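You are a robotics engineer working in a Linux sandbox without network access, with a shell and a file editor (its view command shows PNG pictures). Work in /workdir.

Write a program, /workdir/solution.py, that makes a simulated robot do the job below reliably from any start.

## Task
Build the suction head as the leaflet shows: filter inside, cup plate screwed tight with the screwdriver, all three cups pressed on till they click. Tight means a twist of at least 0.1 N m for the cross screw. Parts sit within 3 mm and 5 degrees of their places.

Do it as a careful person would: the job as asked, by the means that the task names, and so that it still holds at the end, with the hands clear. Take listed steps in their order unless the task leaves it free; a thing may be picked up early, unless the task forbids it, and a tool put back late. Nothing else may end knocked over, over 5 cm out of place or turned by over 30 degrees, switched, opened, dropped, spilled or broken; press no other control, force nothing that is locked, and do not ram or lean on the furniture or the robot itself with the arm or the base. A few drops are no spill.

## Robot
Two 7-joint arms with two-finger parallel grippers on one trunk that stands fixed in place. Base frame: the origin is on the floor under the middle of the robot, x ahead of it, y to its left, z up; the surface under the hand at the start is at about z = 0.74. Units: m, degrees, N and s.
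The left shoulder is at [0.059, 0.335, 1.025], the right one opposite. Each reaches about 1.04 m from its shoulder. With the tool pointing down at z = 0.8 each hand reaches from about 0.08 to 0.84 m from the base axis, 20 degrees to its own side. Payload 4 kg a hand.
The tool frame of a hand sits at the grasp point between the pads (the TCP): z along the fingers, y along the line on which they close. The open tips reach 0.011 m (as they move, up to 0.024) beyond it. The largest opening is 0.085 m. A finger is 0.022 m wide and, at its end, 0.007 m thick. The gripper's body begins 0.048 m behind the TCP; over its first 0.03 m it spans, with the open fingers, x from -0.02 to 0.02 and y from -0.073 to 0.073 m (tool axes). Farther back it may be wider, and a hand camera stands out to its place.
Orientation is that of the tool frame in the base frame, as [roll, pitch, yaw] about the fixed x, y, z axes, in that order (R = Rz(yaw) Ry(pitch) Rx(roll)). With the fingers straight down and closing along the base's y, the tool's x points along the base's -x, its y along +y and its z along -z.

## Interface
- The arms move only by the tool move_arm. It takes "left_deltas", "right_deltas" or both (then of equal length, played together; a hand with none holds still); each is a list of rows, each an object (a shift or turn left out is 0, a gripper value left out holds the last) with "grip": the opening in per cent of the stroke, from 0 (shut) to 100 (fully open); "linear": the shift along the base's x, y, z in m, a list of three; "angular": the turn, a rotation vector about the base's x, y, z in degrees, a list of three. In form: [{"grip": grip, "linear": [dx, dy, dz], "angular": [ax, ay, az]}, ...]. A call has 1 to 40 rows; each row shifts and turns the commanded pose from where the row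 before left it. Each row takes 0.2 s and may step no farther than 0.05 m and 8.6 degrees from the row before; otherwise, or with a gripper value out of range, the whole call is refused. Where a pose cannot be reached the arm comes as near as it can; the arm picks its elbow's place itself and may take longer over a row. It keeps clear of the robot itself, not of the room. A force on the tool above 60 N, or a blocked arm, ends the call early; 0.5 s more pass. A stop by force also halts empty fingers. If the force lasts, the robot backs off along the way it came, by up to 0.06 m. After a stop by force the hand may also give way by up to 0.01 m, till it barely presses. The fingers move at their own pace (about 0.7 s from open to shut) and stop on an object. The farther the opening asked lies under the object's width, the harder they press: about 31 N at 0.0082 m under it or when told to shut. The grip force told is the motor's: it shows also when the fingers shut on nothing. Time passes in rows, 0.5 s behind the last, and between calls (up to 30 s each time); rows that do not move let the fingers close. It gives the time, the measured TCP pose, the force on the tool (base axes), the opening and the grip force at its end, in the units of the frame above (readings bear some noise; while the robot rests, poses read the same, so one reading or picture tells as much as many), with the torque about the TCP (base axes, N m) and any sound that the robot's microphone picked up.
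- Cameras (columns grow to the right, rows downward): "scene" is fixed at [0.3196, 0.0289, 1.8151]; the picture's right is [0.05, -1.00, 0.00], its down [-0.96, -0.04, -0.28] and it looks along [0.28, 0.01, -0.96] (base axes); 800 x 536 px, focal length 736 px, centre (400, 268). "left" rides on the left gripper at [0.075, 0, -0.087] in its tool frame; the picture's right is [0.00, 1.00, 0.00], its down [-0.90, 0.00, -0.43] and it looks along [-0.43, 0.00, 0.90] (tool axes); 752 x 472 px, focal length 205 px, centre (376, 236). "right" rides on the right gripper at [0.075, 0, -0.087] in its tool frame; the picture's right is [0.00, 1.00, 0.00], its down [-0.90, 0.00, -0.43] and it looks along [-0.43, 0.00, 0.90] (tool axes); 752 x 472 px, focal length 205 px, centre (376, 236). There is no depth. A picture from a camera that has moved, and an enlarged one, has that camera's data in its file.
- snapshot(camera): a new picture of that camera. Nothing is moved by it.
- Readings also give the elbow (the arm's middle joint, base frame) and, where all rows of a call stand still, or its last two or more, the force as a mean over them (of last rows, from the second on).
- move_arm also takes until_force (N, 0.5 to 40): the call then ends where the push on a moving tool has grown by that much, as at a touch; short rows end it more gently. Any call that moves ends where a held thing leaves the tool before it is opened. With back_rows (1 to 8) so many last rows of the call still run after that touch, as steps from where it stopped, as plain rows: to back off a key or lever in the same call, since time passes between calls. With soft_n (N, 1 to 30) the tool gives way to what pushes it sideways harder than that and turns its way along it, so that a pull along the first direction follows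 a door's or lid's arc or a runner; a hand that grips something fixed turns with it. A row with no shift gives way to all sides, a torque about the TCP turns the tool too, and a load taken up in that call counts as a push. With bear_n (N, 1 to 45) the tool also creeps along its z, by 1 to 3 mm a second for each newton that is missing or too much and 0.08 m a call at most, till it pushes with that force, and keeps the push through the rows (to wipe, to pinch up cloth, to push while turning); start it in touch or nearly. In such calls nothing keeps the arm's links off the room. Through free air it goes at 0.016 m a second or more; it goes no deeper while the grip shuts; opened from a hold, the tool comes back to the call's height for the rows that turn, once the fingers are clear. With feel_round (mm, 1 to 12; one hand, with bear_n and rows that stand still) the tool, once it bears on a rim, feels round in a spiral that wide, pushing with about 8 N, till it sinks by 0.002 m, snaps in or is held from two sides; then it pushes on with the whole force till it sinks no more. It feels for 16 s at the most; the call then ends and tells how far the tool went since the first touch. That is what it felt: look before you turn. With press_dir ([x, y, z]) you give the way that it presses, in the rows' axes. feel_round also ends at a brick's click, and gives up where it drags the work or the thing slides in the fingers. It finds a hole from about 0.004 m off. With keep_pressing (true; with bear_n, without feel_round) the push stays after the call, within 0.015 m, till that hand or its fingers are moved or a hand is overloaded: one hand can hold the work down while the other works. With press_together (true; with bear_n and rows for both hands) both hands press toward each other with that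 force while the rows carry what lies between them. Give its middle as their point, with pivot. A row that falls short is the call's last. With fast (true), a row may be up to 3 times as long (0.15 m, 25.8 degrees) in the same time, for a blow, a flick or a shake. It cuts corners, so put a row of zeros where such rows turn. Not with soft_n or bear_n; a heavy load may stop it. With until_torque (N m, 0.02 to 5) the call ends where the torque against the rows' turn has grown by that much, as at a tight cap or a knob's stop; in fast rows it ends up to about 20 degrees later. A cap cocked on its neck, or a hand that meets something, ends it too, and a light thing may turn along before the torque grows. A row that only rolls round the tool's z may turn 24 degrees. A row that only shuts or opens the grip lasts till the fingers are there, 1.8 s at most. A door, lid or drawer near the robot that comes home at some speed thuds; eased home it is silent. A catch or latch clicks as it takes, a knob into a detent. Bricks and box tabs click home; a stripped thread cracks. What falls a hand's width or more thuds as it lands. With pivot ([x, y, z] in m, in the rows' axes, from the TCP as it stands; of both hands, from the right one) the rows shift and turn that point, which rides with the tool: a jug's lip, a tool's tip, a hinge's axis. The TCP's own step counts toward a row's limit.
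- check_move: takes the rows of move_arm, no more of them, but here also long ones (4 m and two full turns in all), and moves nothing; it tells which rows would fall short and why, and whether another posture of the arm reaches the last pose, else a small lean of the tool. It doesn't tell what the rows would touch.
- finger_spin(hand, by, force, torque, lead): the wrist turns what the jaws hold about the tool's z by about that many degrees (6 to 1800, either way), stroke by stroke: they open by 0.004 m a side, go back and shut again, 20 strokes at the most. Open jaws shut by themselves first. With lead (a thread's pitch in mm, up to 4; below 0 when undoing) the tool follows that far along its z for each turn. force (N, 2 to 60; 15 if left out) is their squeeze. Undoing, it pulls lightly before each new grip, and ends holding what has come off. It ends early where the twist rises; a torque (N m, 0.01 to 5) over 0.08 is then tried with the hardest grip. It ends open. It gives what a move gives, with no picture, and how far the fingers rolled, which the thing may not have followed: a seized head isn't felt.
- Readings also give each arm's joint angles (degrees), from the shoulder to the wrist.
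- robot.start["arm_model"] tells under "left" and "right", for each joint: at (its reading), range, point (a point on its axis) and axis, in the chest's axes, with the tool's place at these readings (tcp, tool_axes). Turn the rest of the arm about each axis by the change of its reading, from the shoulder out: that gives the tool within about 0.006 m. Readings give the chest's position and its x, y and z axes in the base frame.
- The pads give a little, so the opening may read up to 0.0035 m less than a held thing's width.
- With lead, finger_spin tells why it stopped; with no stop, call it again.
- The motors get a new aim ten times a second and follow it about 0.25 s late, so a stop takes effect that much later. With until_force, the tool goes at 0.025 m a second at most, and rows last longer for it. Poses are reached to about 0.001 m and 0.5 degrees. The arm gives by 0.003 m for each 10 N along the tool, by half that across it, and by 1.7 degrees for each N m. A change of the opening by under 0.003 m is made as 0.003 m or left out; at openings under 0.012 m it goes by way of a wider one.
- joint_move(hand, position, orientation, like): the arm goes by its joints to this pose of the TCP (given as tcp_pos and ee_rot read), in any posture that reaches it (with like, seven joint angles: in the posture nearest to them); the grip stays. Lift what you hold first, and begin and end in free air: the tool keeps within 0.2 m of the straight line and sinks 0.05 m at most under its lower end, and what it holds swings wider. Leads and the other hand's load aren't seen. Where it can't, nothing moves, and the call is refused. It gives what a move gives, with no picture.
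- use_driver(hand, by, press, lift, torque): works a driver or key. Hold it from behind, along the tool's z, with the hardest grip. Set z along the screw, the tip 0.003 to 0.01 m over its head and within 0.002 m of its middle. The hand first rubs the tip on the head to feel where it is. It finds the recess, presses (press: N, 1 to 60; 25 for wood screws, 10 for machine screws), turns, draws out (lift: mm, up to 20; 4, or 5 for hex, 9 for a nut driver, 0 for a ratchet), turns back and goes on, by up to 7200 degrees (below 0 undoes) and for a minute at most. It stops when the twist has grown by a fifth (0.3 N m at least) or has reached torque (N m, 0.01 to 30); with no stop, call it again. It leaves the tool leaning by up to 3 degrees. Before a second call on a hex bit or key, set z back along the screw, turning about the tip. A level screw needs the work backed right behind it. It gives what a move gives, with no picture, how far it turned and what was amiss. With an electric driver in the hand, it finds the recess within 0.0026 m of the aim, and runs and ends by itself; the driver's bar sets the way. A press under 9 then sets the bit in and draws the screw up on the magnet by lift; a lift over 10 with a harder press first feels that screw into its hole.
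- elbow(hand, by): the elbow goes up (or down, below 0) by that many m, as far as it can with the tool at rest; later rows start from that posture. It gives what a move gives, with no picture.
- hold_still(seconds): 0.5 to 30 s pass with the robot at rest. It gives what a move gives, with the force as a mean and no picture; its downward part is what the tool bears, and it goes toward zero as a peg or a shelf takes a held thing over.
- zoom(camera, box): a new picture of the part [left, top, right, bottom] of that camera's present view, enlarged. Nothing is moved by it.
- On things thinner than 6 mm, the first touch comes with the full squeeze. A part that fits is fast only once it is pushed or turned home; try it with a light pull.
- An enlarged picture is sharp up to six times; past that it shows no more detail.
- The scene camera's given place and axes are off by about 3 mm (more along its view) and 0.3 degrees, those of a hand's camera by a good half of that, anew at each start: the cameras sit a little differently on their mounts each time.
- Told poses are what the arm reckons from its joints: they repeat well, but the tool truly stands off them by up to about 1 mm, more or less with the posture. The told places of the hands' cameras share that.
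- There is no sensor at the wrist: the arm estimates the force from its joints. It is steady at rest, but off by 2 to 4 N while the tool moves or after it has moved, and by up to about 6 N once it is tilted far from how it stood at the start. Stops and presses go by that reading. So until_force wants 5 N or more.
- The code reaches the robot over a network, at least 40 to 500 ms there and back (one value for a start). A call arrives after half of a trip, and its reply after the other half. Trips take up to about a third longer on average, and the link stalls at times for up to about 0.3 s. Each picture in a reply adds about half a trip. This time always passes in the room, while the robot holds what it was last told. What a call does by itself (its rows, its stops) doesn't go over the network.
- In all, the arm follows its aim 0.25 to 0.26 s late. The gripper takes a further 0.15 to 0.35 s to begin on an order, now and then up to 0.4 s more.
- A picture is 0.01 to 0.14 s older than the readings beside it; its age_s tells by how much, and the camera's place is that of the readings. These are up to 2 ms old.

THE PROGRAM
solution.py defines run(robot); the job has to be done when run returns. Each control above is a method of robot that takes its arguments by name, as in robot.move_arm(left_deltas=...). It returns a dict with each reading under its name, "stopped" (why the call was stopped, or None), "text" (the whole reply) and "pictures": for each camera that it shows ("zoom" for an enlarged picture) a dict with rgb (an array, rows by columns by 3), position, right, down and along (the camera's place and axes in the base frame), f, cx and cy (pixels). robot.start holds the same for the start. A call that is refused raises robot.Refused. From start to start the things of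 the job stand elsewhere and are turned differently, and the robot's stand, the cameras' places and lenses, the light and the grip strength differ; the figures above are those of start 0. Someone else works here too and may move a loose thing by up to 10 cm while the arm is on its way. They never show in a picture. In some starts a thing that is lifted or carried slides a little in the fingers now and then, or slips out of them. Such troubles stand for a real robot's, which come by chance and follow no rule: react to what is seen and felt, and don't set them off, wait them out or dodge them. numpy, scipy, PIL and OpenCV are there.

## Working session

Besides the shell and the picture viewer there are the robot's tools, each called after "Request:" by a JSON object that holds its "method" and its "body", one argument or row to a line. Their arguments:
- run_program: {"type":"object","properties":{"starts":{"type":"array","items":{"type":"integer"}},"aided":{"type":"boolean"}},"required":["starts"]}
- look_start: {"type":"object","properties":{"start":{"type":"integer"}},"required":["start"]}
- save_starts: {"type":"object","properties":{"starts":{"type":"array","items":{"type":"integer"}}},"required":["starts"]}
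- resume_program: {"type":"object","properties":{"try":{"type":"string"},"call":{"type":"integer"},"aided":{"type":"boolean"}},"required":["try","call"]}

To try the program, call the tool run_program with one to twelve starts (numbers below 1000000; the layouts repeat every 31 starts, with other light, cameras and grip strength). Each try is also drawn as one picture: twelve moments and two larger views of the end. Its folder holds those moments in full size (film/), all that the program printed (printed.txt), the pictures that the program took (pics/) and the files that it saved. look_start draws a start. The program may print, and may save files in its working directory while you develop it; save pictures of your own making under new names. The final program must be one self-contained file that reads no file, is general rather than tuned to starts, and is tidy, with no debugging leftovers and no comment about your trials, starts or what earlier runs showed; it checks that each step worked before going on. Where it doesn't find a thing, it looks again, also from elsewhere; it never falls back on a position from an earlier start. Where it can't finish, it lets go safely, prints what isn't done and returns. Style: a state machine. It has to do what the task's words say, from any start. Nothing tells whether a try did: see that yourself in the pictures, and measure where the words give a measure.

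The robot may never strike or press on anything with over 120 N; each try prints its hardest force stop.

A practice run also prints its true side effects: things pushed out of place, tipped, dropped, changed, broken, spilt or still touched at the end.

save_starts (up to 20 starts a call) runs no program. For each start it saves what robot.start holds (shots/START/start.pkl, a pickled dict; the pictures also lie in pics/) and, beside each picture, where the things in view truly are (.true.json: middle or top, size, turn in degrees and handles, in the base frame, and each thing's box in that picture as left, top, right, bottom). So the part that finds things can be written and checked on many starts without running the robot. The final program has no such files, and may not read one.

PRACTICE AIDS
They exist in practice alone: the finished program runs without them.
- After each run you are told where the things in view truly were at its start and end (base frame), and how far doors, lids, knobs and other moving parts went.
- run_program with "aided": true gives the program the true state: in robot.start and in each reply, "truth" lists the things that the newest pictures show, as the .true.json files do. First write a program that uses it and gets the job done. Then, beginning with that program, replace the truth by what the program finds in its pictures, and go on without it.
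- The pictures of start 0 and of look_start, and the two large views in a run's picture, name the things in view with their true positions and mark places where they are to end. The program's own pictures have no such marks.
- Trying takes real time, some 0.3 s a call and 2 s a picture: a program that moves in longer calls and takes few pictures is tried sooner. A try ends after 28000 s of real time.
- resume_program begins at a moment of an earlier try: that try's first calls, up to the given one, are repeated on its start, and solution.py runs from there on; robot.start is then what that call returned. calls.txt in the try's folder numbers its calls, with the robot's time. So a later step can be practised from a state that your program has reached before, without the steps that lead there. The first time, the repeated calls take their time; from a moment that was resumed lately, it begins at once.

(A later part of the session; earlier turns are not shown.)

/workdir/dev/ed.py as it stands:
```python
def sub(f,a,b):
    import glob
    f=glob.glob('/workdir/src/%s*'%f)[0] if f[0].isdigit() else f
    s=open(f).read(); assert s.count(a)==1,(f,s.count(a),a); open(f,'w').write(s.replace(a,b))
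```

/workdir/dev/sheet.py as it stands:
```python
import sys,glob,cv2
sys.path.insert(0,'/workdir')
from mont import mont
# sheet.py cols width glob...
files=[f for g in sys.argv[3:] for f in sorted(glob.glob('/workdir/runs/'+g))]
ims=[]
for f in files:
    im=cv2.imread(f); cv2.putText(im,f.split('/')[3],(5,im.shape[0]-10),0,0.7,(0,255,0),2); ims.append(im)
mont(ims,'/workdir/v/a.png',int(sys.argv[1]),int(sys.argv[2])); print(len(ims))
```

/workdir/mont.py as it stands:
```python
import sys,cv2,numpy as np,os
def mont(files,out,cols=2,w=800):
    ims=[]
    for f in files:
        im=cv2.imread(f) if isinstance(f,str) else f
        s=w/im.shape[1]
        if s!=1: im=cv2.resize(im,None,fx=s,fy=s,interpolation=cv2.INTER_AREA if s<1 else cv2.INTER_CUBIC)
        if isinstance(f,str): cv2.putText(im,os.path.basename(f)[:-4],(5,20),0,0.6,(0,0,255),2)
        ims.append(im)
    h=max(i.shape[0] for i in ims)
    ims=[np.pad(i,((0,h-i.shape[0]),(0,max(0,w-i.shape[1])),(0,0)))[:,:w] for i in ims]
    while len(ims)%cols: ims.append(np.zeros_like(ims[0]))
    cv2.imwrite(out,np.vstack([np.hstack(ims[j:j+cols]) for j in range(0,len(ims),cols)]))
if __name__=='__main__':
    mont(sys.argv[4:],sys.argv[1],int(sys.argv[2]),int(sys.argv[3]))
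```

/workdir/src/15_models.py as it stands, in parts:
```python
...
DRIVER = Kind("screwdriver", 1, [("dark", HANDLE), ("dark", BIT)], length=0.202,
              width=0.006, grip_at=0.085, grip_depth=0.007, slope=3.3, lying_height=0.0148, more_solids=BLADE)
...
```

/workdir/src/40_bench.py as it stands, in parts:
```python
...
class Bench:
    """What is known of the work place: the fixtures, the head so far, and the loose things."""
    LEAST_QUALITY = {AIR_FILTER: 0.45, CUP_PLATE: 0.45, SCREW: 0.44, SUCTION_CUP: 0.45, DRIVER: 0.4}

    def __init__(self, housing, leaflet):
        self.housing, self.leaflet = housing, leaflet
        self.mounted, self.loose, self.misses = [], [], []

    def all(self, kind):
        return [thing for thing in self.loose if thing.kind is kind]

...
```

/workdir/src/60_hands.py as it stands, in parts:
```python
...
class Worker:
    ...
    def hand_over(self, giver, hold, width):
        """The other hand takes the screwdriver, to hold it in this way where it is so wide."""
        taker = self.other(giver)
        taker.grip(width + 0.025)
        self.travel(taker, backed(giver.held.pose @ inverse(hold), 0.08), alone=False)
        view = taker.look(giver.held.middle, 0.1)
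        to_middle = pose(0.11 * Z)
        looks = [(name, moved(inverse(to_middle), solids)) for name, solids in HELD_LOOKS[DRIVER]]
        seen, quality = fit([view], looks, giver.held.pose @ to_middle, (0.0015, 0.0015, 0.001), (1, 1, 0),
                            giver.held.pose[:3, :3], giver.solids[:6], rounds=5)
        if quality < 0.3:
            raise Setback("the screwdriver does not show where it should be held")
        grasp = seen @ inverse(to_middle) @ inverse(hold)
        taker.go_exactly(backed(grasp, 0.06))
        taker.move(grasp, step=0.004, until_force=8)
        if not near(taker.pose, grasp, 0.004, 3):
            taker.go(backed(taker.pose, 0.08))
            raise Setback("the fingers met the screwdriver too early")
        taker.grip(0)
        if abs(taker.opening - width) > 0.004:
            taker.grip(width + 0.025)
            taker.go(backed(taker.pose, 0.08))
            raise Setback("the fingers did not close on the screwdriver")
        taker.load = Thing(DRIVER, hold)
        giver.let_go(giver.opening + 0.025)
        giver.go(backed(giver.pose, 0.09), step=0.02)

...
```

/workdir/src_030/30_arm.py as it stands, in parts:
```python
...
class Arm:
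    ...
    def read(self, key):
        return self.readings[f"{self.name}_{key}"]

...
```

```bash
cd /workdir && ls runs | tail -20 && cat build.sh resume.sh && cat dev/inject.py && cat dev/debug.py && cat dev/rep.py
```

```text
029_start5
029_start6
029_start7
029_start8
030_start11
030_start13
030_start14
030_start2
030_start5
030_start6
030_start8
030_start9
031_start11
031_start12
031_start14
031_start15
031_start16
031_start17
031_start18
031_start9
#!/bin/bash
# build.sh [final|extra.py]
cd /workdir
cat src/*.py > solution.py
if [ "$1" != final ]; then cat dev/debug.py >> solution.py; [ -n "$1" ] && cat "$1" >> solution.py; fi
python3 -m py_compile solution.py && wc -l solution.py
#!/bin/bash
# resume.sh RUN CALL [extra.py]
cd /workdir
python3 - "$1" "$2" > /tmp/res.py <<'P'
import sys,glob,base64,zlib
f=sorted(glob.glob('/workdir/runs/%s/states/%s_*.pkl'%tuple(sys.argv[1:3])))[-1]
print('RESUME = (%s, %r)'%(sys.argv[2], base64.b64encode(zlib.compress(open(f,'rb').read())).decode()))
P
[ -n "$3" ] && cat "$3" >> /tmp/res.py
./build.sh /tmp/res.py

# ---- test harness: lets go of loads during carries
import random
DROP = dict(p=0.75, most={'filter': 2, 'plate': 2, 'screw': 4, 'cup': 4, 'screwdriver': 2}, n=Counter(), skip_drive=True, late=0.7)
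RND = random.Random()
Job.PATIENCE = 12
_play = Arm.play
def play(self, rows, **options):
    way = sum(np.linalg.norm(r.get('linear', [0])) for r in rows)
    if self.load and not options and way > 0.05 and len(rows) > 8 and DBG.get('job') and DBG['job'].bench:
        name = self.load.kind.name
        track = origin(self.pose) + np.cumsum([r.get('linear', [0, 0, 0]) for r in rows], axis=0)
        over = [i for i, p in enumerate(track) if apart(p, origin(DBG['job'].bench.housing)) < 0.1]
        late = RND.random() < DROP['late']
        ks = over if late else list(range(len(rows)))
        if ks and DROP['n'][name] < DROP['most'][name] and RND.random() < DROP['p'] * (0.6 if len(rows) == 40 else 1):
            DROP['n'][name] += 1
            k = max(0, RND.choice(ks) - 3); rows = [dict(r) for r in rows[:k + 5]]
            rows[k]['grip'] = min(100, (max(self.opening, self.load.kind.width) + 0.02) / STROKE * 100)
            load, self.load = self.load, None
            _play(self, rows); say('!! INJECT', name, (origin(self.pose) - origin(DBG['job'].bench.housing)).round(3)); self.load = load
            return _play(self, [{'grip': 0}])
    return _play(self, rows, **options)
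Arm.play = play
wrap_method(Job, 'run', lambda s: DBG.update(job=s))
if DROP['skip_drive']:
    def drive(self, arm, head): pass
    Worker.drive = drive

# ---- development aids (not part of the final program)
import os, time, pickle, traceback
np.set_printoptions(precision=4, suppress=True, linewidth=200)
DBG = dict(n=0, truth=[], calls=0, t=0)
os.makedirs('dbg', exist_ok=True)
NAMES = {'air filter': AIR_FILTER, 'cup plate': CUP_PLATE, 'cross screw': SCREW, 'suction cup': SUCTION_CUP, 'cross screwdriver': DRIVER}
import builtins
LOG = open('log.txt', 'w'); MOVES = open('moves.txt', 'w')
def say(*a): builtins.print('[%d %.0fs]' % (DBG['calls'], DBG['t']), *a, file=LOG, flush=True)
def print(*a): say('!!', *a)
class Spy:
    def __init__(s, robot): s._r = robot; s.start = robot.start; s.Refused = robot.Refused
    def __getattr__(s, name):
        f = getattr(s._r, name)
        def g(**kw):
            DBG['calls'] += 1
            r = f(**kw)
            if 'truth' in r and r.get('pictures'): DBG['truth'] = r['truth']
            if 't' in r: DBG['t'] = r['t']
            if 'left_tcp_pos' in r:
                for h in ('left', 'right'):
                    if h + '_deltas' in kw or kw.get('hand') == h:
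                        builtins.print(DBG['calls'], name, h, len(kw.get(h + '_deltas', [])), {k: v for k, v in kw.items() if 'deltas' not in k}, [x for x in kw.get(h + '_deltas', [])[:1] if 'grip' in x], r[h + '_tcp_pos'], r[h + '_ee_rot'], 'F', r[h + '_wrist_force'], 'w', r[h + '_opening'], r[h + '_gripper_force'], r[h + '_joint angles'], (r['stopped'] or '')[:70], file=MOVES, flush=True)
            if name == 'check_move' and 'every row is in reach' not in r['text']: say('   check_move:', r['text'][:160].replace('\n', ' '))
            heard = [l for l in r['text'].split('\n') if 'heard' in l]
            if heard: say('   ', heard)
            if r.get('stopped') and 'as much as was asked' not in r['stopped']: say('   stop:', r['stopped'][:150])
            if name == 'use_driver': say('   ', [l for l in r['text'].split('\n') if not l.startswith(('left', 'right', 'chest', 't:'))])
            return r
        return g
def overlay(view, items, tag):
    DBG['n'] += 1
    im = np.clip(view.rgb * 160, 0, 255).astype(np.uint8)[..., ::-1].copy()
    for solids in items:
        try: p, n = view.outline(solids, count=70)
        except Exception: continue
        for u in view.project(p): cv2.circle(im, (int(u[0] * 8), int(u[1] * 8)), 7, (0, 0, 255), -1, cv2.LINE_AA, 3)
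    cv2.putText(im, '%d %s' % (DBG['calls'], tag), (5, 25), 0, 0.8, (0, 255, 255), 2)
    cv2.imwrite('dbg/%03d_%s.jpg' % (DBG['n'], tag.split()[0]), im)
    if KEEP_VIEWS:
        v = View.__new__(View); v.__dict__.update(view.__dict__); v.shades = {}; v.rgb = view.rgb.astype(np.float16)
        pickle.dump(dict(view=v.__dict__, items=items, truth=DBG['truth'], tag=tag, extra=DBG.pop('extra', None)), open('dbg/%03d_%s.pkl' % (DBG['n'], tag.split()[0]), 'wb'))
KEEP_VIEWS = True
def versus(thing):
    tr = [u for u in DBG['truth'] if NAMES.get(u['name']) is thing.kind]
    m = thing.middle if thing.kind is not CUP_PLATE else apply(thing.pose, [-0.0145, 0, 0.015])
    s = '%s q%.2f at %s tilt %.0f' % (thing.kind.name, thing.quality, m.round(4), angle(thing.axis, Z))
    if thing.kind is CUP_PLATE: s += ' yaw %.1f' % wrap(bearing(thing.pose[:3, 0]) - 90)
    if not tr: return s
    u = min(tr, key=lambda u: np.linalg.norm(np.array(u['centre']) - m))
    return s + ' | off %s tilt %s yaw %s' % (((m - u['centre']) * 1000).round(1), u['tilt'], u['yaw'])
_rec = Bench.recognise
def recognise(self, kind, view, guesses, doubt, before=None):
    t = _rec(self, kind, view, guesses, doubt, before)
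    who = 'scene' if view.position[2] > 1.3 else 'hand'
    say('  see(%s)' % who, versus(t)); DBG['extra'] = (guesses, enc(self), enc(before))
    overlay(view, [moved(t.pose, s) for _, s in kind.looks], '%s_%s q%.2f' % (who, kind.name, t.quality))
    return t
Bench.recognise = recognise
_lean = Bench.recognise_leaning
def recognise_leaning(self, level, views):
    t0 = time.process_time(); t = _lean(self, level, views)
    say('  !! lean', versus(t), 'cpu %.0f' % (time.process_time() - t0))
    for v in views:
        DBG['extra'] = (enc(level), enc(self), enc(t))
        overlay(v, [moved(t.pose, s) for _, s in t.kind.looks], 'lean_%s q%.2f' % (t.kind.name, t.quality))
    return t
Bench.recognise_leaning = recognise_leaning
_look = Camera.look
def look(self, *a, **k):
    DBG['view'] = _look(self, *a, **k); return DBG['view']
Camera.look = look
def wrap_method(cls, name, before=None, after=None):
    f = getattr(cls, name, None)
    if f is None: return
    def g(self, *a, **k):
        if before: before(self, *a, **k)
        r = None
        try:
            r = f(self, *a, **k); return r
        finally:
            if after:
                try: after(self, r, *a, **k)
                except Exception: say(traceback.format_exc())
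    g.__name__ = name; setattr(cls, name, g)
def describe(T):
    yaw, lean = yaw_and_lean(T[:3, :3]); return '%s yaw %.0f lean %.0f@%.0f' % (origin(T).round(4), yaw, np.linalg.norm(lean), bearing(-T[:3, 2]))
def before_load(s, arm, *a, **k): DBG['hold'] = arm.load.pose
def after_load(s, r, arm, *a, **k):
    if not arm.load: return
    h = arm.held; d = arm.load.along(h.kind.grip_at) - apply(DBG['hold'], h.kind.grip_at * Z)
    h.quality = arm.load.quality; say('  load', versus(h), 'moved', (d * 1000).round(1), rotation_vector(arm.load.pose[:3, :3] @ DBG['hold'][:3, :3].T).round(1), 'open', arm.opening)
    DBG['extra'] = (arm.pose, DBG['hold'], arm.opening)
    overlay(DBG['view'], [moved(h.pose, s) for _, s in HELD_LOOKS.get(h.kind, h.kind.looks)], 'load_%s q%.2f' % (h.kind.name, h.quality))
wrap_method(Worker, 'check_load', before_load, after_load)
wrap_method(Worker, 'close_on', lambda s, t, g: say(' grasp', t.kind.name, g.arm.name, describe(g.pose), 'open %.3f cost %.1f' % (g.opening, g.cost)),
            lambda s, r, t, g: say('  closed', g.arm.opening, 'off', ((origin(g.arm.pose) - origin(g.pose)) * 1000).round(1), 'q', g.arm.read('joint angles')))
wrap_method(Worker, 'set_in', lambda s, arm, goal, *a, **k: (say(' set_in', describe(goal @ inverse(arm.load.pose)), 'q', arm.read('joint angles')), DBG.update(goal=goal)), lambda s, *a, **k: DBG.pop('goal', None))
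wrap_method(Arm, 'lower', None, lambda arm, r, *a, **k: 'goal' in DBG and arm.load and say('   poke', r, ((origin(arm.held.pose) - origin(DBG['goal'])) * 1000).round(1), arm.read('wrist_force')))
wrap_method(Worker, 'put_down', None, lambda s, r, arm, g: say(' put down', describe(arm.pose)))
wrap_method(Arm, 'calibrate', None, lambda s, r: say('calibrated', s.name, s.camera.error * 1000, s.read('joint angles')))
wrap_method(Job, 'find_fixtures', None, lambda s, r: s.bench and say('housing', origin(s.bench.housing), bearing(s.bench.housing[:3, 0]), s.scene.error))
_fit = fit
def fit(views, looks, T, *a, **k):
    r = _fit(views, looks, T, *a, **k)
    who = __import__('sys')._getframe(1).f_code.co_name
    if who == 'find_bit': DBG.setdefault('qs', []).append(round(r[1], 2))
    elif who not in ('refit', 'check_load', 'calibrate', '<genexpr>', 'recognise_leaning'):
        say('  fit in', who, 'q%.2f' % r[1], 'moved', ((origin(r[0]) - origin(T)) * 1000).round(1), rotation_vector(r[0][:3, :3] @ T[:3, :3].T).round(1), 'to', origin(r[0]).round(4))
        DBG['extra'] = (T, a, k); overlay(views[0], [moved(r[0], s) for _, s in looks], '%s q%.2f' % (who, r[1]))
    return r
def enc(x):
    if isinstance(x, Thing): return ('Thing', x.kind.name, x.pose, x.quality)
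    if isinstance(x, Kind): return ('Kind', x.name)
    if isinstance(x, View): return ('View', {**x.__dict__, 'shades': {}, 'rgb': x.rgb.astype(np.float16)})
    if isinstance(x, Bench): return ('Bench', enc(x.__dict__))
    if isinstance(x, list): return [enc(y) for y in x]
    if isinstance(x, dict): return {enc(k): enc(v) for k, v in x.items()}
    return x
def dec(x):
    K = {k.name: k for k in KINDS}
    if isinstance(x, tuple) and isinstance(x[0], str):
        if x[0] == 'Thing': return Thing(K[x[1]], x[2], x[3])
        if x[0] == 'Kind': return K[x[1]]
        if x[0] == 'View': v = View.__new__(View); v.__dict__.update(x[1]); v.rgb = v.rgb.astype(np.float32); return v
        if x[0] == 'Bench': b = Bench(None, None); b.__dict__.update(dec(x[1])); return b
    if isinstance(x, list): return [dec(y) for y in x]
    if isinstance(x, dict): return {dec(k): dec(v) for k, v in x.items()}
    return x
def dump(job, name):
    os.makedirs('states', exist_ok=True)
    d = {k: enc(v) for k, v in job.__dict__.items() if k not in ('left', 'right', 'arms', 'scene', 'interrupted')}
    cams = [(c.white, c.error) for c in (job.scene, job.left.camera, job.right.camera)]
    pickle.dump(dict(job=d, cams=cams, loads=[enc(a.load) for a in job.arms], state=name), open('states/%d_%s.pkl' % (DBG['calls'], name), 'wb'))
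    say('STATE', name)
STATES = 'insert_filter clear_round_housing seat_plate stand_screw take_driver tighten return_driver press_cup give_up'.split()
for _n in STATES: wrap_method(Job, _n, lambda s, _n=_n: dump(s, _n))
RESUME = None
def restore(robot):
    import base64, zlib
    call, blob = RESUME; d = pickle.loads(zlib.decompress(base64.b64decode(blob)))
    job = Job(Spy(robot)); job.__dict__.update(dec(d['job'])); DBG['calls'] = call + 3
    for c, (w, e) in zip((job.scene, job.left.camera, job.right.camera), d['cams']): c.white, c.error = w, e
    for a, l in zip(job.arms, d['loads']): a.load = dec(l); a.at_rest = False
    job.get_ready = getattr(job, d['state'])
    return job
def tipinfo(arm): return ((origin(arm.held.pose) - DBG['hole']) * 1000).round(1) if arm.load else None
wrap_method(Worker, 'drive', lambda s, arm, head: DBG.update(hole=head))
wrap_method(Worker, 'find_bit', None, lambda s, r, arm, R: arm.load and (say('  bit', (origin(arm.load.pose) * 1000).round(1), 'q', DBG.pop('qs', None), 'lean %.0f' % angle(R[:, 2], Z), arm.read('joint angles')),
            overlay(DBG['view'], [arm.held.solids[-2:]], 'bit')))
wrap_method(Worker, 'set_bit', None, lambda s, r, arm, *a: say('   touch', tipinfo(arm)))
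wrap_method(Arm, 'twist', None, lambda arm, r, p, ax, deg, pace: say('   twist', deg, pace, r, tipinfo(arm), arm.read('wrist_force'), 'j7', arm.read('joint angles')[6]))
wrap_method(Arm, 'press', None, lambda arm, r, f: say('   press', arm.clicks, round(1000 * (origin(arm.pose)[2] - f), 1), arm.read('wrist_force'), arm.load and origin(arm.held.pose).round(4)))
def run(robot):
    t0 = time.process_time()
    try: (restore(robot) if RESUME else Job(Spy(robot))).run()
    except Exception: say('!! CRASH', traceback.format_exc()[-1500:]); builtins.print('CRASH')
    say('cpu', round(time.process_time() - t0))
def after_slip(job, r):
    if DBG.get('lost') and not any(a.load for a in job.arms) and job.bench:
        job.park(); job.scene.look()
        say('!! LANDED', [((np.array(u['centre']) - origin(job.bench.housing)).round(3).tolist(), u['tilt']) for u in DBG['truth'] if NAMES.get(u['name']) is DBG['lost']])
    DBG['lost'] = None
_call = Arm.call
def call(self, tool, **k):
    kind = self.load and self.load.kind
    try: return _call(self, tool, **k)
    except Setback as e:
        if 'slipped' in str(e): DBG['lost'] = kind
        raise
Arm.call = call
wrap_method(Job, 'recover', None, after_slip)
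import sys,glob,re
W=int(sys.argv[2]) if len(sys.argv)>2 else 150
for d in sorted(glob.glob('/workdir/runs/'+sys.argv[1]),key=lambda d:(d.split('_start')[0],int(d.split('start')[1]))):
    print('==',d.split('/')[-1]); out=[]
    for l in open(d+'/log.txt'):
        if '!!' in l:
            k=l.split('!!')[1].strip()
            m=re.match(r'lean (\w+) q([\d.]+) at \[(.*?)\] tilt (\d+)(.*?)( \| off \[(.*?)\] tilt (\d+) yaw (\S+))? cpu (\d+)',k)
            key=k
            if m:
                off=[round(float(x)) for x in m[7].split()] if m[7] else None
                k='lean %s q%s tilt %s/%s off %s'%(m[1],m[2],m[4],m[8],off); key=(m[1],tuple(round(float(x)*50) for x in m[3].split()))
            hit=[o for o in out[-4:] if o[2]==key]
            if hit and 'slipped' not in k: hit[0][1]+=1
            elif 'slipped' in k and out and 'INJECT' in out[-1][0]: pass
            else: out.append([re.match(r'\[\d+',l)[0][1:]+' '+k,1,key])
    for l,n,_ in out: print('  ',l[:W],'x%d'%n if n>1 else '')
```

```bash
cd /workdir && python3 dev/rep.py '031_start15' 200 | head -80; ls runs/031_start15; ls runs/031_start15/states | head -100
```

```text
== 031_start15
   80 INJECT filter [-0.001  0.     0.069] 
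   88 LANDED [([-0.01, 0.01, 0.019], 0)] 
   105 lean filter q0.62 tilt 1/0 off [1, 0, 0] 
   120 lean cup q0.66 tilt 75/76 off [1, -1, 0] x2
   194 INJECT plate [0.    0.    0.071] 
   202 LANDED [([-0.044, 0.126, -0.055], 7)] 
   234 lean plate q0.71 tilt 7/7 off [1, 0, 1] 
   253 INJECT plate [-0.018  0.073  0.061] 
   261 LANDED [([0.005, 0.124, -0.055], 7)] 
   278 lean cup q0.66 tilt 75/76 off [1, -1, 0] x2
   293 lean plate q0.71 tilt 7/7 off [1, 0, 1] 
   358 stand_screw: the screw is not where it was 
   402 lean screw q0.50 tilt 84/78 off [0, 0, 1] 
   425 INJECT screw [0.002 0.078 0.055] 
   433 LANDED [([0.062, 0.134, -0.071], 77), ([0.017, 0.19, -0.071], 78)] 
   458 lean cup q0.65 tilt 75/76 off [0, -1, 0] x2
   473 lean screw q0.54 tilt 75/78 off [0, 0, 0] 
   496 INJECT screw [0.065 0.137 0.016] 
   504 LANDED [([0.092, 0.118, -0.071], 77), ([0.017, 0.19, -0.071], 78)] 
   544 lean screw q0.51 tilt 75/77 off [1, 0, 0] 
   598 INJECT screw [-0.205  0.001  0.071] 
   606 LANDED [([0.092, 0.118, -0.071], 77), ([-0.155, 0.032, -0.071], 78)] 
   629 lean cup q0.65 tilt 75/76 off [1, -1, 0] x2
   644 lean screw q0.49 tilt 87/78 off [0, 0, 0] 
   711 INJECT screw [-0.014  0.049  0.068] 
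   719 LANDED [([-0.021, 0.029, 0.012], 78), ([-0.155, 0.032, -0.071], 78)] 
   757 lean screw q0.58 tilt 82/78 off [0, 0, 2] 
   949 INJECT screwdriver [-0.12  -0.263 -0.016] 
   957 LANDED [] x2
   973 lean cup q0.65 tilt 75/76 off [1, -1, 0] x2
   986 lean screwdriver q0.49 tilt 86/0 off [0, -1, -2] 
   1027 INJECT screwdriver [-0.076  0.005  0.163] 
   1066 lean screwdriver q0.43 tilt 87/65 off [2, -4, -3] 
   1104 take_driver: the fingers did not close on the screwdriver x4
   1137 lean cup q0.63 tilt 75/76 off [1, -1, 1] x5
   1150 lean screwdriver q0.44 tilt 87/65 off [4, -1, -2] x5
   1414 take_driver: the screwdriver slipped out of the right hand 
   1421 LANDED [] 
   1483 take_driver: the fingers did not close on the screwdriver x5
   1516 lean cup q0.65 tilt 75/76 off [1, -1, 0] x5
   1529 lean screwdriver q0.43 tilt 87/65 off [4, -1, -2] x5
   1891 Not done: 3 x cup not in place. 
   1891 Not done: 2 x screw not tight. 
calls.txt
dbg
film
film.png
log.txt
moves.txt
pics
printed.txt
solution.py
states
1023_tighten.pkl
1035_take_driver.pkl
1035_tighten.pkl
1119_take_driver.pkl
1201_take_driver.pkl
1283_take_driver.pkl
1364_take_driver.pkl
1421_take_driver.pkl
1498_take_driver.pkl
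1580_take_driver.pkl
164_insert_filter.pkl
1662_take_driver.pkl
167_clear_round_housing.pkl
169_seat_plate.pkl
1741_take_driver.pkl
1858_give_up.pkl
1858_return_driver.pkl
202_seat_plate.pkl
261_seat_plate.pkl
327_seat_plate.pkl
330_stand_screw.pkl
362_stand_screw.pkl
433_stand_screw.pkl
44_insert_filter.pkl
504_stand_screw.pkl
606_stand_screw.pkl
719_stand_screw.pkl
841_stand_screw.pkl
88_insert_filter.pkl
922_stand_screw.pkl
926_take_driver.pkl
957_take_driver.pkl
```

```bash
cd /workdir && grep -n "grip': 0.0" runs/031_start15/moves.txt | awk '$1>1000' | grep left | head -5 | cut -c1-250; sed -n '/^\[1035/,/^\[1119/p' runs/031_start15/log.txt | cut -c1-200; ls runs/031_start15/dbg | grep -i -E "hand_over|screwdriver" | grep jpg | head -30
```

```text
27:76 move_arm left 1 {} [{'grip': 0.0}] [0.5645, 0.1243, 0.7905] [179.8, 0.1, -89.9] F [0.7, 0.6, 0.6] w 0.0313 43.4 [4.9, 52.3, -31.5, 83.2, 30.9, 53.5, 44.8] 
52:140 move_arm left 1 {} [{'grip': 0.0}] [0.6401, 0.0501, 0.8652] [-180.0, 0.0, -90.3] F [-0.6, 0.5, 0.4] w 0.0316 43.9 [11.8, 60.3, -39.8, 51.3, 34.6, 77.9, 47.8] 
76:190 move_arm left 1 {} [{'grip': 0.0}] [0.5451, 0.2841, 0.7743] [-179.7, 0.2, -90.0] F [0.2, 1.1, 4.0] w 0.0421 43.0 [-16.0, 49.6, -35.1, 97.0, 38.1, 45.6, 53.0] 
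98:249 move_arm left 1 {} [{'grip': 0.0}] [0.6176, 0.1752, 0.78] [173.3, -0.3, 60.0] F [0.2, 0.9, 0.6] w 0.0421 43.4 [14.4, 48.5, -0.4, 84.9, -1.8, 40.1, -73.3] 
122:311 move_arm left 1 {} [{'grip': 0.0}] [0.6638, 0.1761, 0.7812] [173.4, -0.1, 74.9] F [1.1, -0.1, 0.8] w 0.0421 43.5 [17.3, 53.0, 5.9, 74.1, -6.5, 46.5, -84.6] 
[1035 2298s] !! LANDED []
[1035 2298s] STATE tighten
[1035 2298s] STATE take_driver
[1037 2298s]   see(scene) cup q0.74 at [ 0.6094 -0.1525  0.7568] tilt 76 | off [0.4 0.5 0.8] tilt 76 yaw -98.0
[1038 2298s]   see(scene) screwdriver q0.53 at [0.5095 0.0114 0.7548] tilt 87
[1051 2328s]   !! lean cup q0.62 at [ 0.6096 -0.1538  0.7564] tilt 75 | off [ 0.6 -0.8  0.4] tilt 76 yaw -98.0 cpu 21
[1066 2379s]   !! lean screwdriver q0.43 at [0.5081 0.0095 0.7522] tilt 87 | off [ 2.1 -3.5 -2.8] tilt 65 yaw -127.0 cpu 9
[1073 2404s]   see(hand) screwdriver q0.47 at [0.5097 0.0112 0.7548] tilt 87 | off [ 3.7 -1.8 -0.2] tilt 65 yaw -127.0
[1073 2404s]  grasp screwdriver right [ 0.5008 -0.002   0.7708] yaw -124 lean 0@-180 open 0.022 cost -1.5
[1086 2429s]   closed 0.0059 off [0.2 0.4 0.8] q [9.6, 63.7, -55.3, 82.0, 55.2, 63.9, -18.8]
[1095 2448s]   fit in hand_over q0.62 moved [0.9 0.3 0.6] [ 0.4 -0.6  0.6] to [0.4214 0.0184 0.8834]
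[1104 2468s] !! take_driver: the fingers did not close on the screwdriver
[1118 2502s]  put down [ 0.5344 -0.2327  0.8212] yaw -74 lean 0@87
[1119 2502s] STATE take_driver
010_scene_screwdriver.jpg
151_hand_screwdriver.jpg
153_scene_screwdriver.jpg
157_lean_screwdriver.jpg
158_lean_screwdriver.jpg
159_lean_screwdriver.jpg
160_hand_screwdriver.jpg
161_hand_over.jpg
163_scene_screwdriver.jpg
167_lean_screwdriver.jpg
168_lean_screwdriver.jpg
169_lean_screwdriver.jpg
170_hand_screwdriver.jpg
171_hand_over.jpg
173_scene_screwdriver.jpg
177_lean_screwdriver.jpg
178_lean_screwdriver.jpg
179_lean_screwdriver.jpg
180_hand_screwdriver.jpg
181_hand_over.jpg
183_scene_screwdriver.jpg
187_lean_screwdriver.jpg
188_lean_screwdriver.jpg
189_lean_screwdriver.jpg
190_hand_screwdriver.jpg
191_hand_over.jpg
193_scene_screwdriver.jpg
197_lean_screwdriver.jpg
198_lean_screwdriver.jpg
199_lean_screwdriver.jpg
```

```bash
cd /workdir && python3 dev/sheet.py 3 660 '031_start15/dbg/160_*.jpg' '031_start15/dbg/161_*.jpg' '031_start15/dbg/16[789]_*.jpg' '031_start15/dbg/171_*.jpg'; awk '$1>=1086 && $1<=1110' runs/031_start15/moves.txt | cut -c1-220
```

```text
6
1086 move_arm right 1 {} [{'grip': 0.0}] [0.501, -0.0016, 0.7716] [180.0, 0.2, 56.0] F [0.6, -1.3, -1.2] w 0.0059 41.9 [9.6, 63.7, -55.3, 82.0, 55.2, 63.9, -18.8] 
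1087 move_arm right 5 {} [] [0.5007, -0.0021, 0.7915] [180.0, 0.3, 55.9] F [0.2, -0.5, -1.7] w 0.0059 41.9 [8.9, 62.4, -57.1, 81.5, 54.5, 66.2, -18.4] 
1090 move_arm right 22 {} [] [0.4205, -0.0112, 0.8786] [-179.9, -41.8, 90.1] F [0.9, -0.5, -1.5] w 0.0059 42.3 [-27.8, 66.8, -81.7, 116.7, 64.8, 31.4, 10.4] 
1091 move_arm left 1 {} [{'grip': 65.88235294117648}] [0.2799, 0.5505, 0.9499] [-179.8, -0.2, -90.2] F [0.1, 1.0, 1.7] w 0.0559 0.1 [-104.2, 25.1, -78.0, 116.4, 28.1, 61.0, 103.2] 
1093 move_arm left 22 {} [] [0.4202, 0.1052, 0.9701] [135.3, -0.2, -0.1] F [0.4, 1.4, -0.7] w 0.0559 0.1 [-39.4, 32.4, -57.2, 115.4, -27.4, 39.2, 9.7] 
1096 move_arm left 4 {} [] [0.4204, 0.0916, 0.9582] [135.8, -0.6, 0.8] F [1.2, 2.0, 0.0] w 0.0559 0.1 [-36.5, 33.0, -56.7, 117.0, -28.1, 34.6, 9.1] 
1098 move_arm left 3 {} [] [0.4193, 0.0916, 0.9584] [135.4, -0.8, 0.8] F [0.4, 1.9, 0.1] w 0.0559 0.1 [-37.1, 33.4, -57.2, 117.4, -28.5, 34.1, 9.8] 
1100 move_arm left 3 {} [] [0.4193, 0.0919, 0.9589] [136.0, -1.2, 0.3] F [0.1, 1.6, -0.5] w 0.0559 0.0 [-36.7, 32.8, -56.9, 117.1, -27.9, 34.6, 9.6] 
1101 move_arm left 18 {'until_force': 8} [] [0.4212, 0.0493, 0.9164] [135.6, -1.1, 0.5] F [1.8, 0.5, 0.6] w 0.0559 0.1 [-27.3, 39.5, -54.5, 118.9, -28.7, 22.9, 9.6] 
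1102 move_arm left 1 {} [{'grip': 0.0}] [0.4212, 0.0497, 0.9153] [135.6, -0.8, 0.6] F [0.6, 0.9, 0.5] w 0.0365 41.2 [-27.2, 39.6, -54.3, 118.8, -28.6, 23.1, 9.4] 
1103 move_arm left 1 {} [{'grip': 65.88235294117648}] [0.421, 0.0493, 0.9157] [135.6, -0.8, 0.6] F [0.6, 1.2, -0.4] w 0.0564 0.1 [-27.1, 39.5, -54.3, 118.8, -28.7, 23.1, 9.4] 
1104 move_arm left 4 {} [] [0.4197, 0.1052, 0.9737] [135.7, -0.9, 0.7] F [0.7, 1.1, -0.6] w 0.0564 0.1 [-39.9, 30.9, -57.5, 116.0, -28.4, 38.7, 9.9] 
1105 move_arm left 6 {} [] [0.4197, 0.1056, 1.0233] [135.7, -0.8, 0.6] F [1.4, -0.5, -0.8] w 0.0564 0.0 [-43.5, 25.4, -60.6, 111.3, -28.8, 47.5, 5.7] 
1108 move_arm right 5 {} [] [0.4206, -0.0116, 0.9092] [179.4, -41.8, 90.6] F [1.8, -1.4, -0.3] w 0.0059 42.0 [-29.0, 64.7, -85.9, 115.6, 60.7, 34.5, 11.9] 
```

View /workdir/v/a.png

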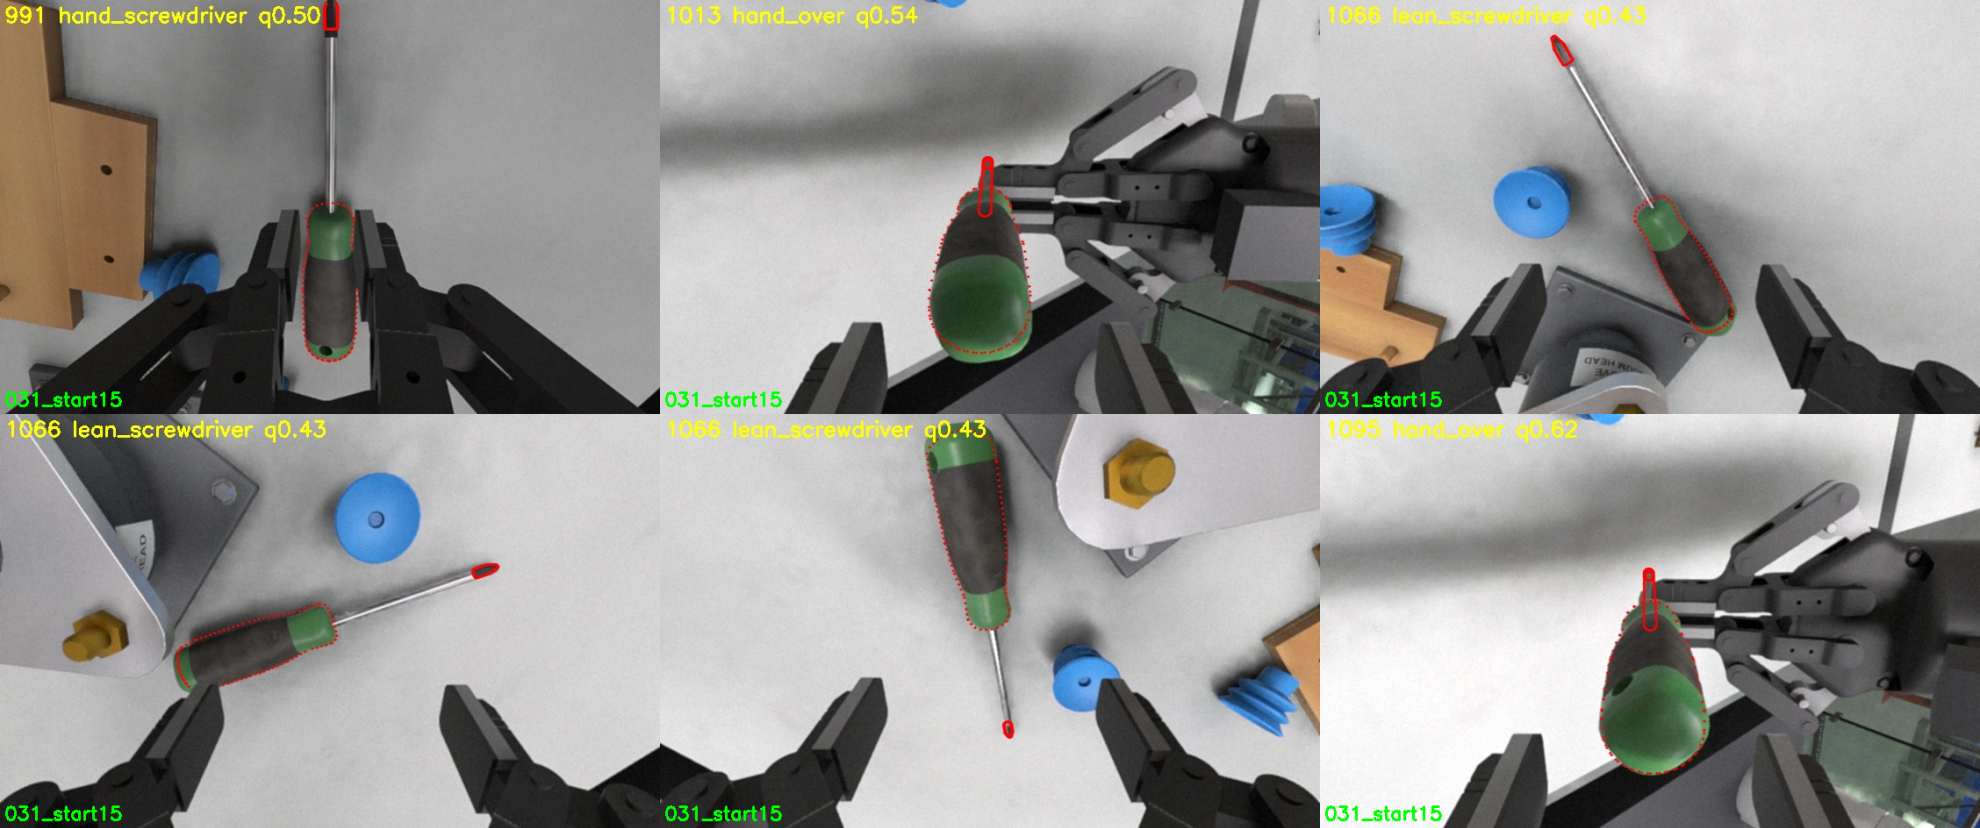

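```bash
cd /workdir && python3 - <<'E'
exec(open('/workdir/dev/ed.py').read())
sub('60', "if abs(taker.opening - width) > 0.004:", "if not 0.75 * width < taker.opening < 1.3 * width:")
sub('40', "SUCTION_CUP: 0.45, DRIVER: 0.4}", "SUCTION_CUP: 0.45, DRIVER: 0.35}")
E
./resume.sh 031_start15 1035; ls runs/031_start15/states/1035*; sed -n 1030,1040p runs/031_start15/calls.txt | cut -c1-150
```

```text
2022 solution.py
runs/031_start15/states/1035_take_driver.pkl
runs/031_start15/states/1035_tighten.pkl
1030 2290.5 s hold_still
1031 2290.9 s check_move
1032 2291.4 s check_move
1033 2292.1 s check_move
1034 2298.5 s move_arm
1035 2299.0 s snapshot
1036 2299.7 s snapshot
1037 2300.5 s zoom
1038 2301.7 s zoom
1039 2304.2 s move_arm
1040 2304.9 s check_move
```

Request:
{"method": "resume_program", "body": {
  "try": "031_start15",
  "call": 1035,
  "aided": true
}}

```text
start 15: the program ran to its end; ended at 2302 s after 3 calls; force stops 0; side effects: none; picture: runs/032_start15/film.png
truly, at the start (base frame, m): air filter middle [0.564, 0.124, 0.759], turned -11.0 degrees; cup plate middle [0.558, 0.292, 0.755], turned 120.0 degrees; cross screw middle [0.706, 0.167, 0.744], turned -72.0 degrees; cross screw middle [0.657, 0.147, 0.744], turned -81.0 degrees; suction cup middle [0.529, -0.051, 0.758], turned 58.0 degrees; suction cup middle [0.767, -0.268, 0.756], turned -88.0 degrees; suction cup middle [0.609, -0.153, 0.756], turned -98.0 degrees; cross screwdriver middle [0.531, -0.22, 0.755], turned -74.0 degrees
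truly, at the end (base frame, m): cup plate middle [0.635, 0.041, 0.83], turned -91.0 degrees; cross screw middle [0.65, 0.075, 0.824], turned -107.0 degrees; cross screw middle [0.65, 0.005, 0.824], turned 88.0 degrees; suction cup middle [0.529, -0.05, 0.758], turned 65.0 degrees; suction cup middle [0.767, -0.268, 0.756], turned -88.0 degrees; suction cup middle [0.609, -0.153, 0.756], turned -98.0 degrees
CRASH
```

```bash
cd /workdir && cat runs/032_start15/log.txt | tail -20
```

```text
[1038 0s] !! CRASH Traceback (most recent call last):
  File "solution.py", line 2005, in run
    try: (restore(robot) if RESUME else Job(Spy(robot))).run()
         ~~~~~~~~~~~~~~~~~~~~~~~~~~~~~~~~~~~~~~~~~~~~~~~~~~~^^
  File "solution.py", line 1665, in run
    following = state()
  File "solution.py", line 1926, in g
    if before: before(self, *a, **k)
               ~~~~~~^^^^^^^^^^^^^^^
  File "solution.py", line 1986, in <lambda>
    for _n in STATES: wrap_method(Job, _n, lambda s, _n=_n: dump(s, _n))
                                                            ~~~~^^^^^^^
  File "solution.py", line 1983, in dump
    pickle.dump(dict(job=d, cams=cams, loads=[enc(a.load) for a in job.arms], state=name), open('states/%d_%s.pkl' % (DBG['calls'], name), 'wb'))
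    ~~~~~~~~~~~^^^^^^^^^^^^^^^^^^^^^^^^^^^^^^^^^^^^^^^^^^^^^^^^^^^^^^^^^^^^^^^^^^^^^^^^^^^^^^^^^^^^^^^^^^^^^^^^^^^^^^^^^^^^^^^^^^^^^^^^^^^^^^^^^^
_pickle.PicklingError: Can't pickle <class '<run_path>.Job'>: import of module '<run_path>' failed

[1038 0s] cpu 0
```

```bash
cd /workdir && sed -i "s/not in ('left', 'right', 'arms', 'scene', 'interrupted')/not in ('left', 'right', 'arms', 'scene', 'interrupted', 'get_ready')/" dev/debug.py && ./resume.sh 031_start15 1035
```

```text
2022 solution.py
```

Request:
{"method": "resume_program", "body": {
  "try": "031_start15",
  "call": 1035,
  "aided": true
}}

```text
start 15: the program ran to its end; ended at 4871 s after 1062 calls; force stops 0; side effects: none; picture: runs/033_start15/film.png
truly, at the start (base frame, m): air filter middle [0.564, 0.124, 0.759], turned -11.0 degrees; cup plate middle [0.558, 0.292, 0.755], turned 120.0 degrees; cross screw middle [0.706, 0.167, 0.744], turned -72.0 degrees; cross screw middle [0.657, 0.147, 0.744], turned -81.0 degrees; suction cup middle [0.529, -0.051, 0.758], turned 58.0 degrees; suction cup middle [0.767, -0.268, 0.756], turned -88.0 degrees; suction cup middle [0.609, -0.153, 0.756], turned -98.0 degrees; cross screwdriver middle [0.531, -0.22, 0.755], turned -74.0 degrees
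truly, at the end (base frame, m): cup plate middle [0.635, 0.041, 0.83], turned -91.0 degrees; cross screw middle [0.65, 0.075, 0.818], turned -115.0 degrees; cross screw middle [0.65, 0.005, 0.818], turned 84.0 degrees; suction cup middle [0.68, 0.09, 0.846], turned 151.0 degrees; suction cup middle [0.678, -0.011, 0.847], turned 21.0 degrees; suction cup middle [0.642, -0.031, 0.758], turned 18.0 degrees
```

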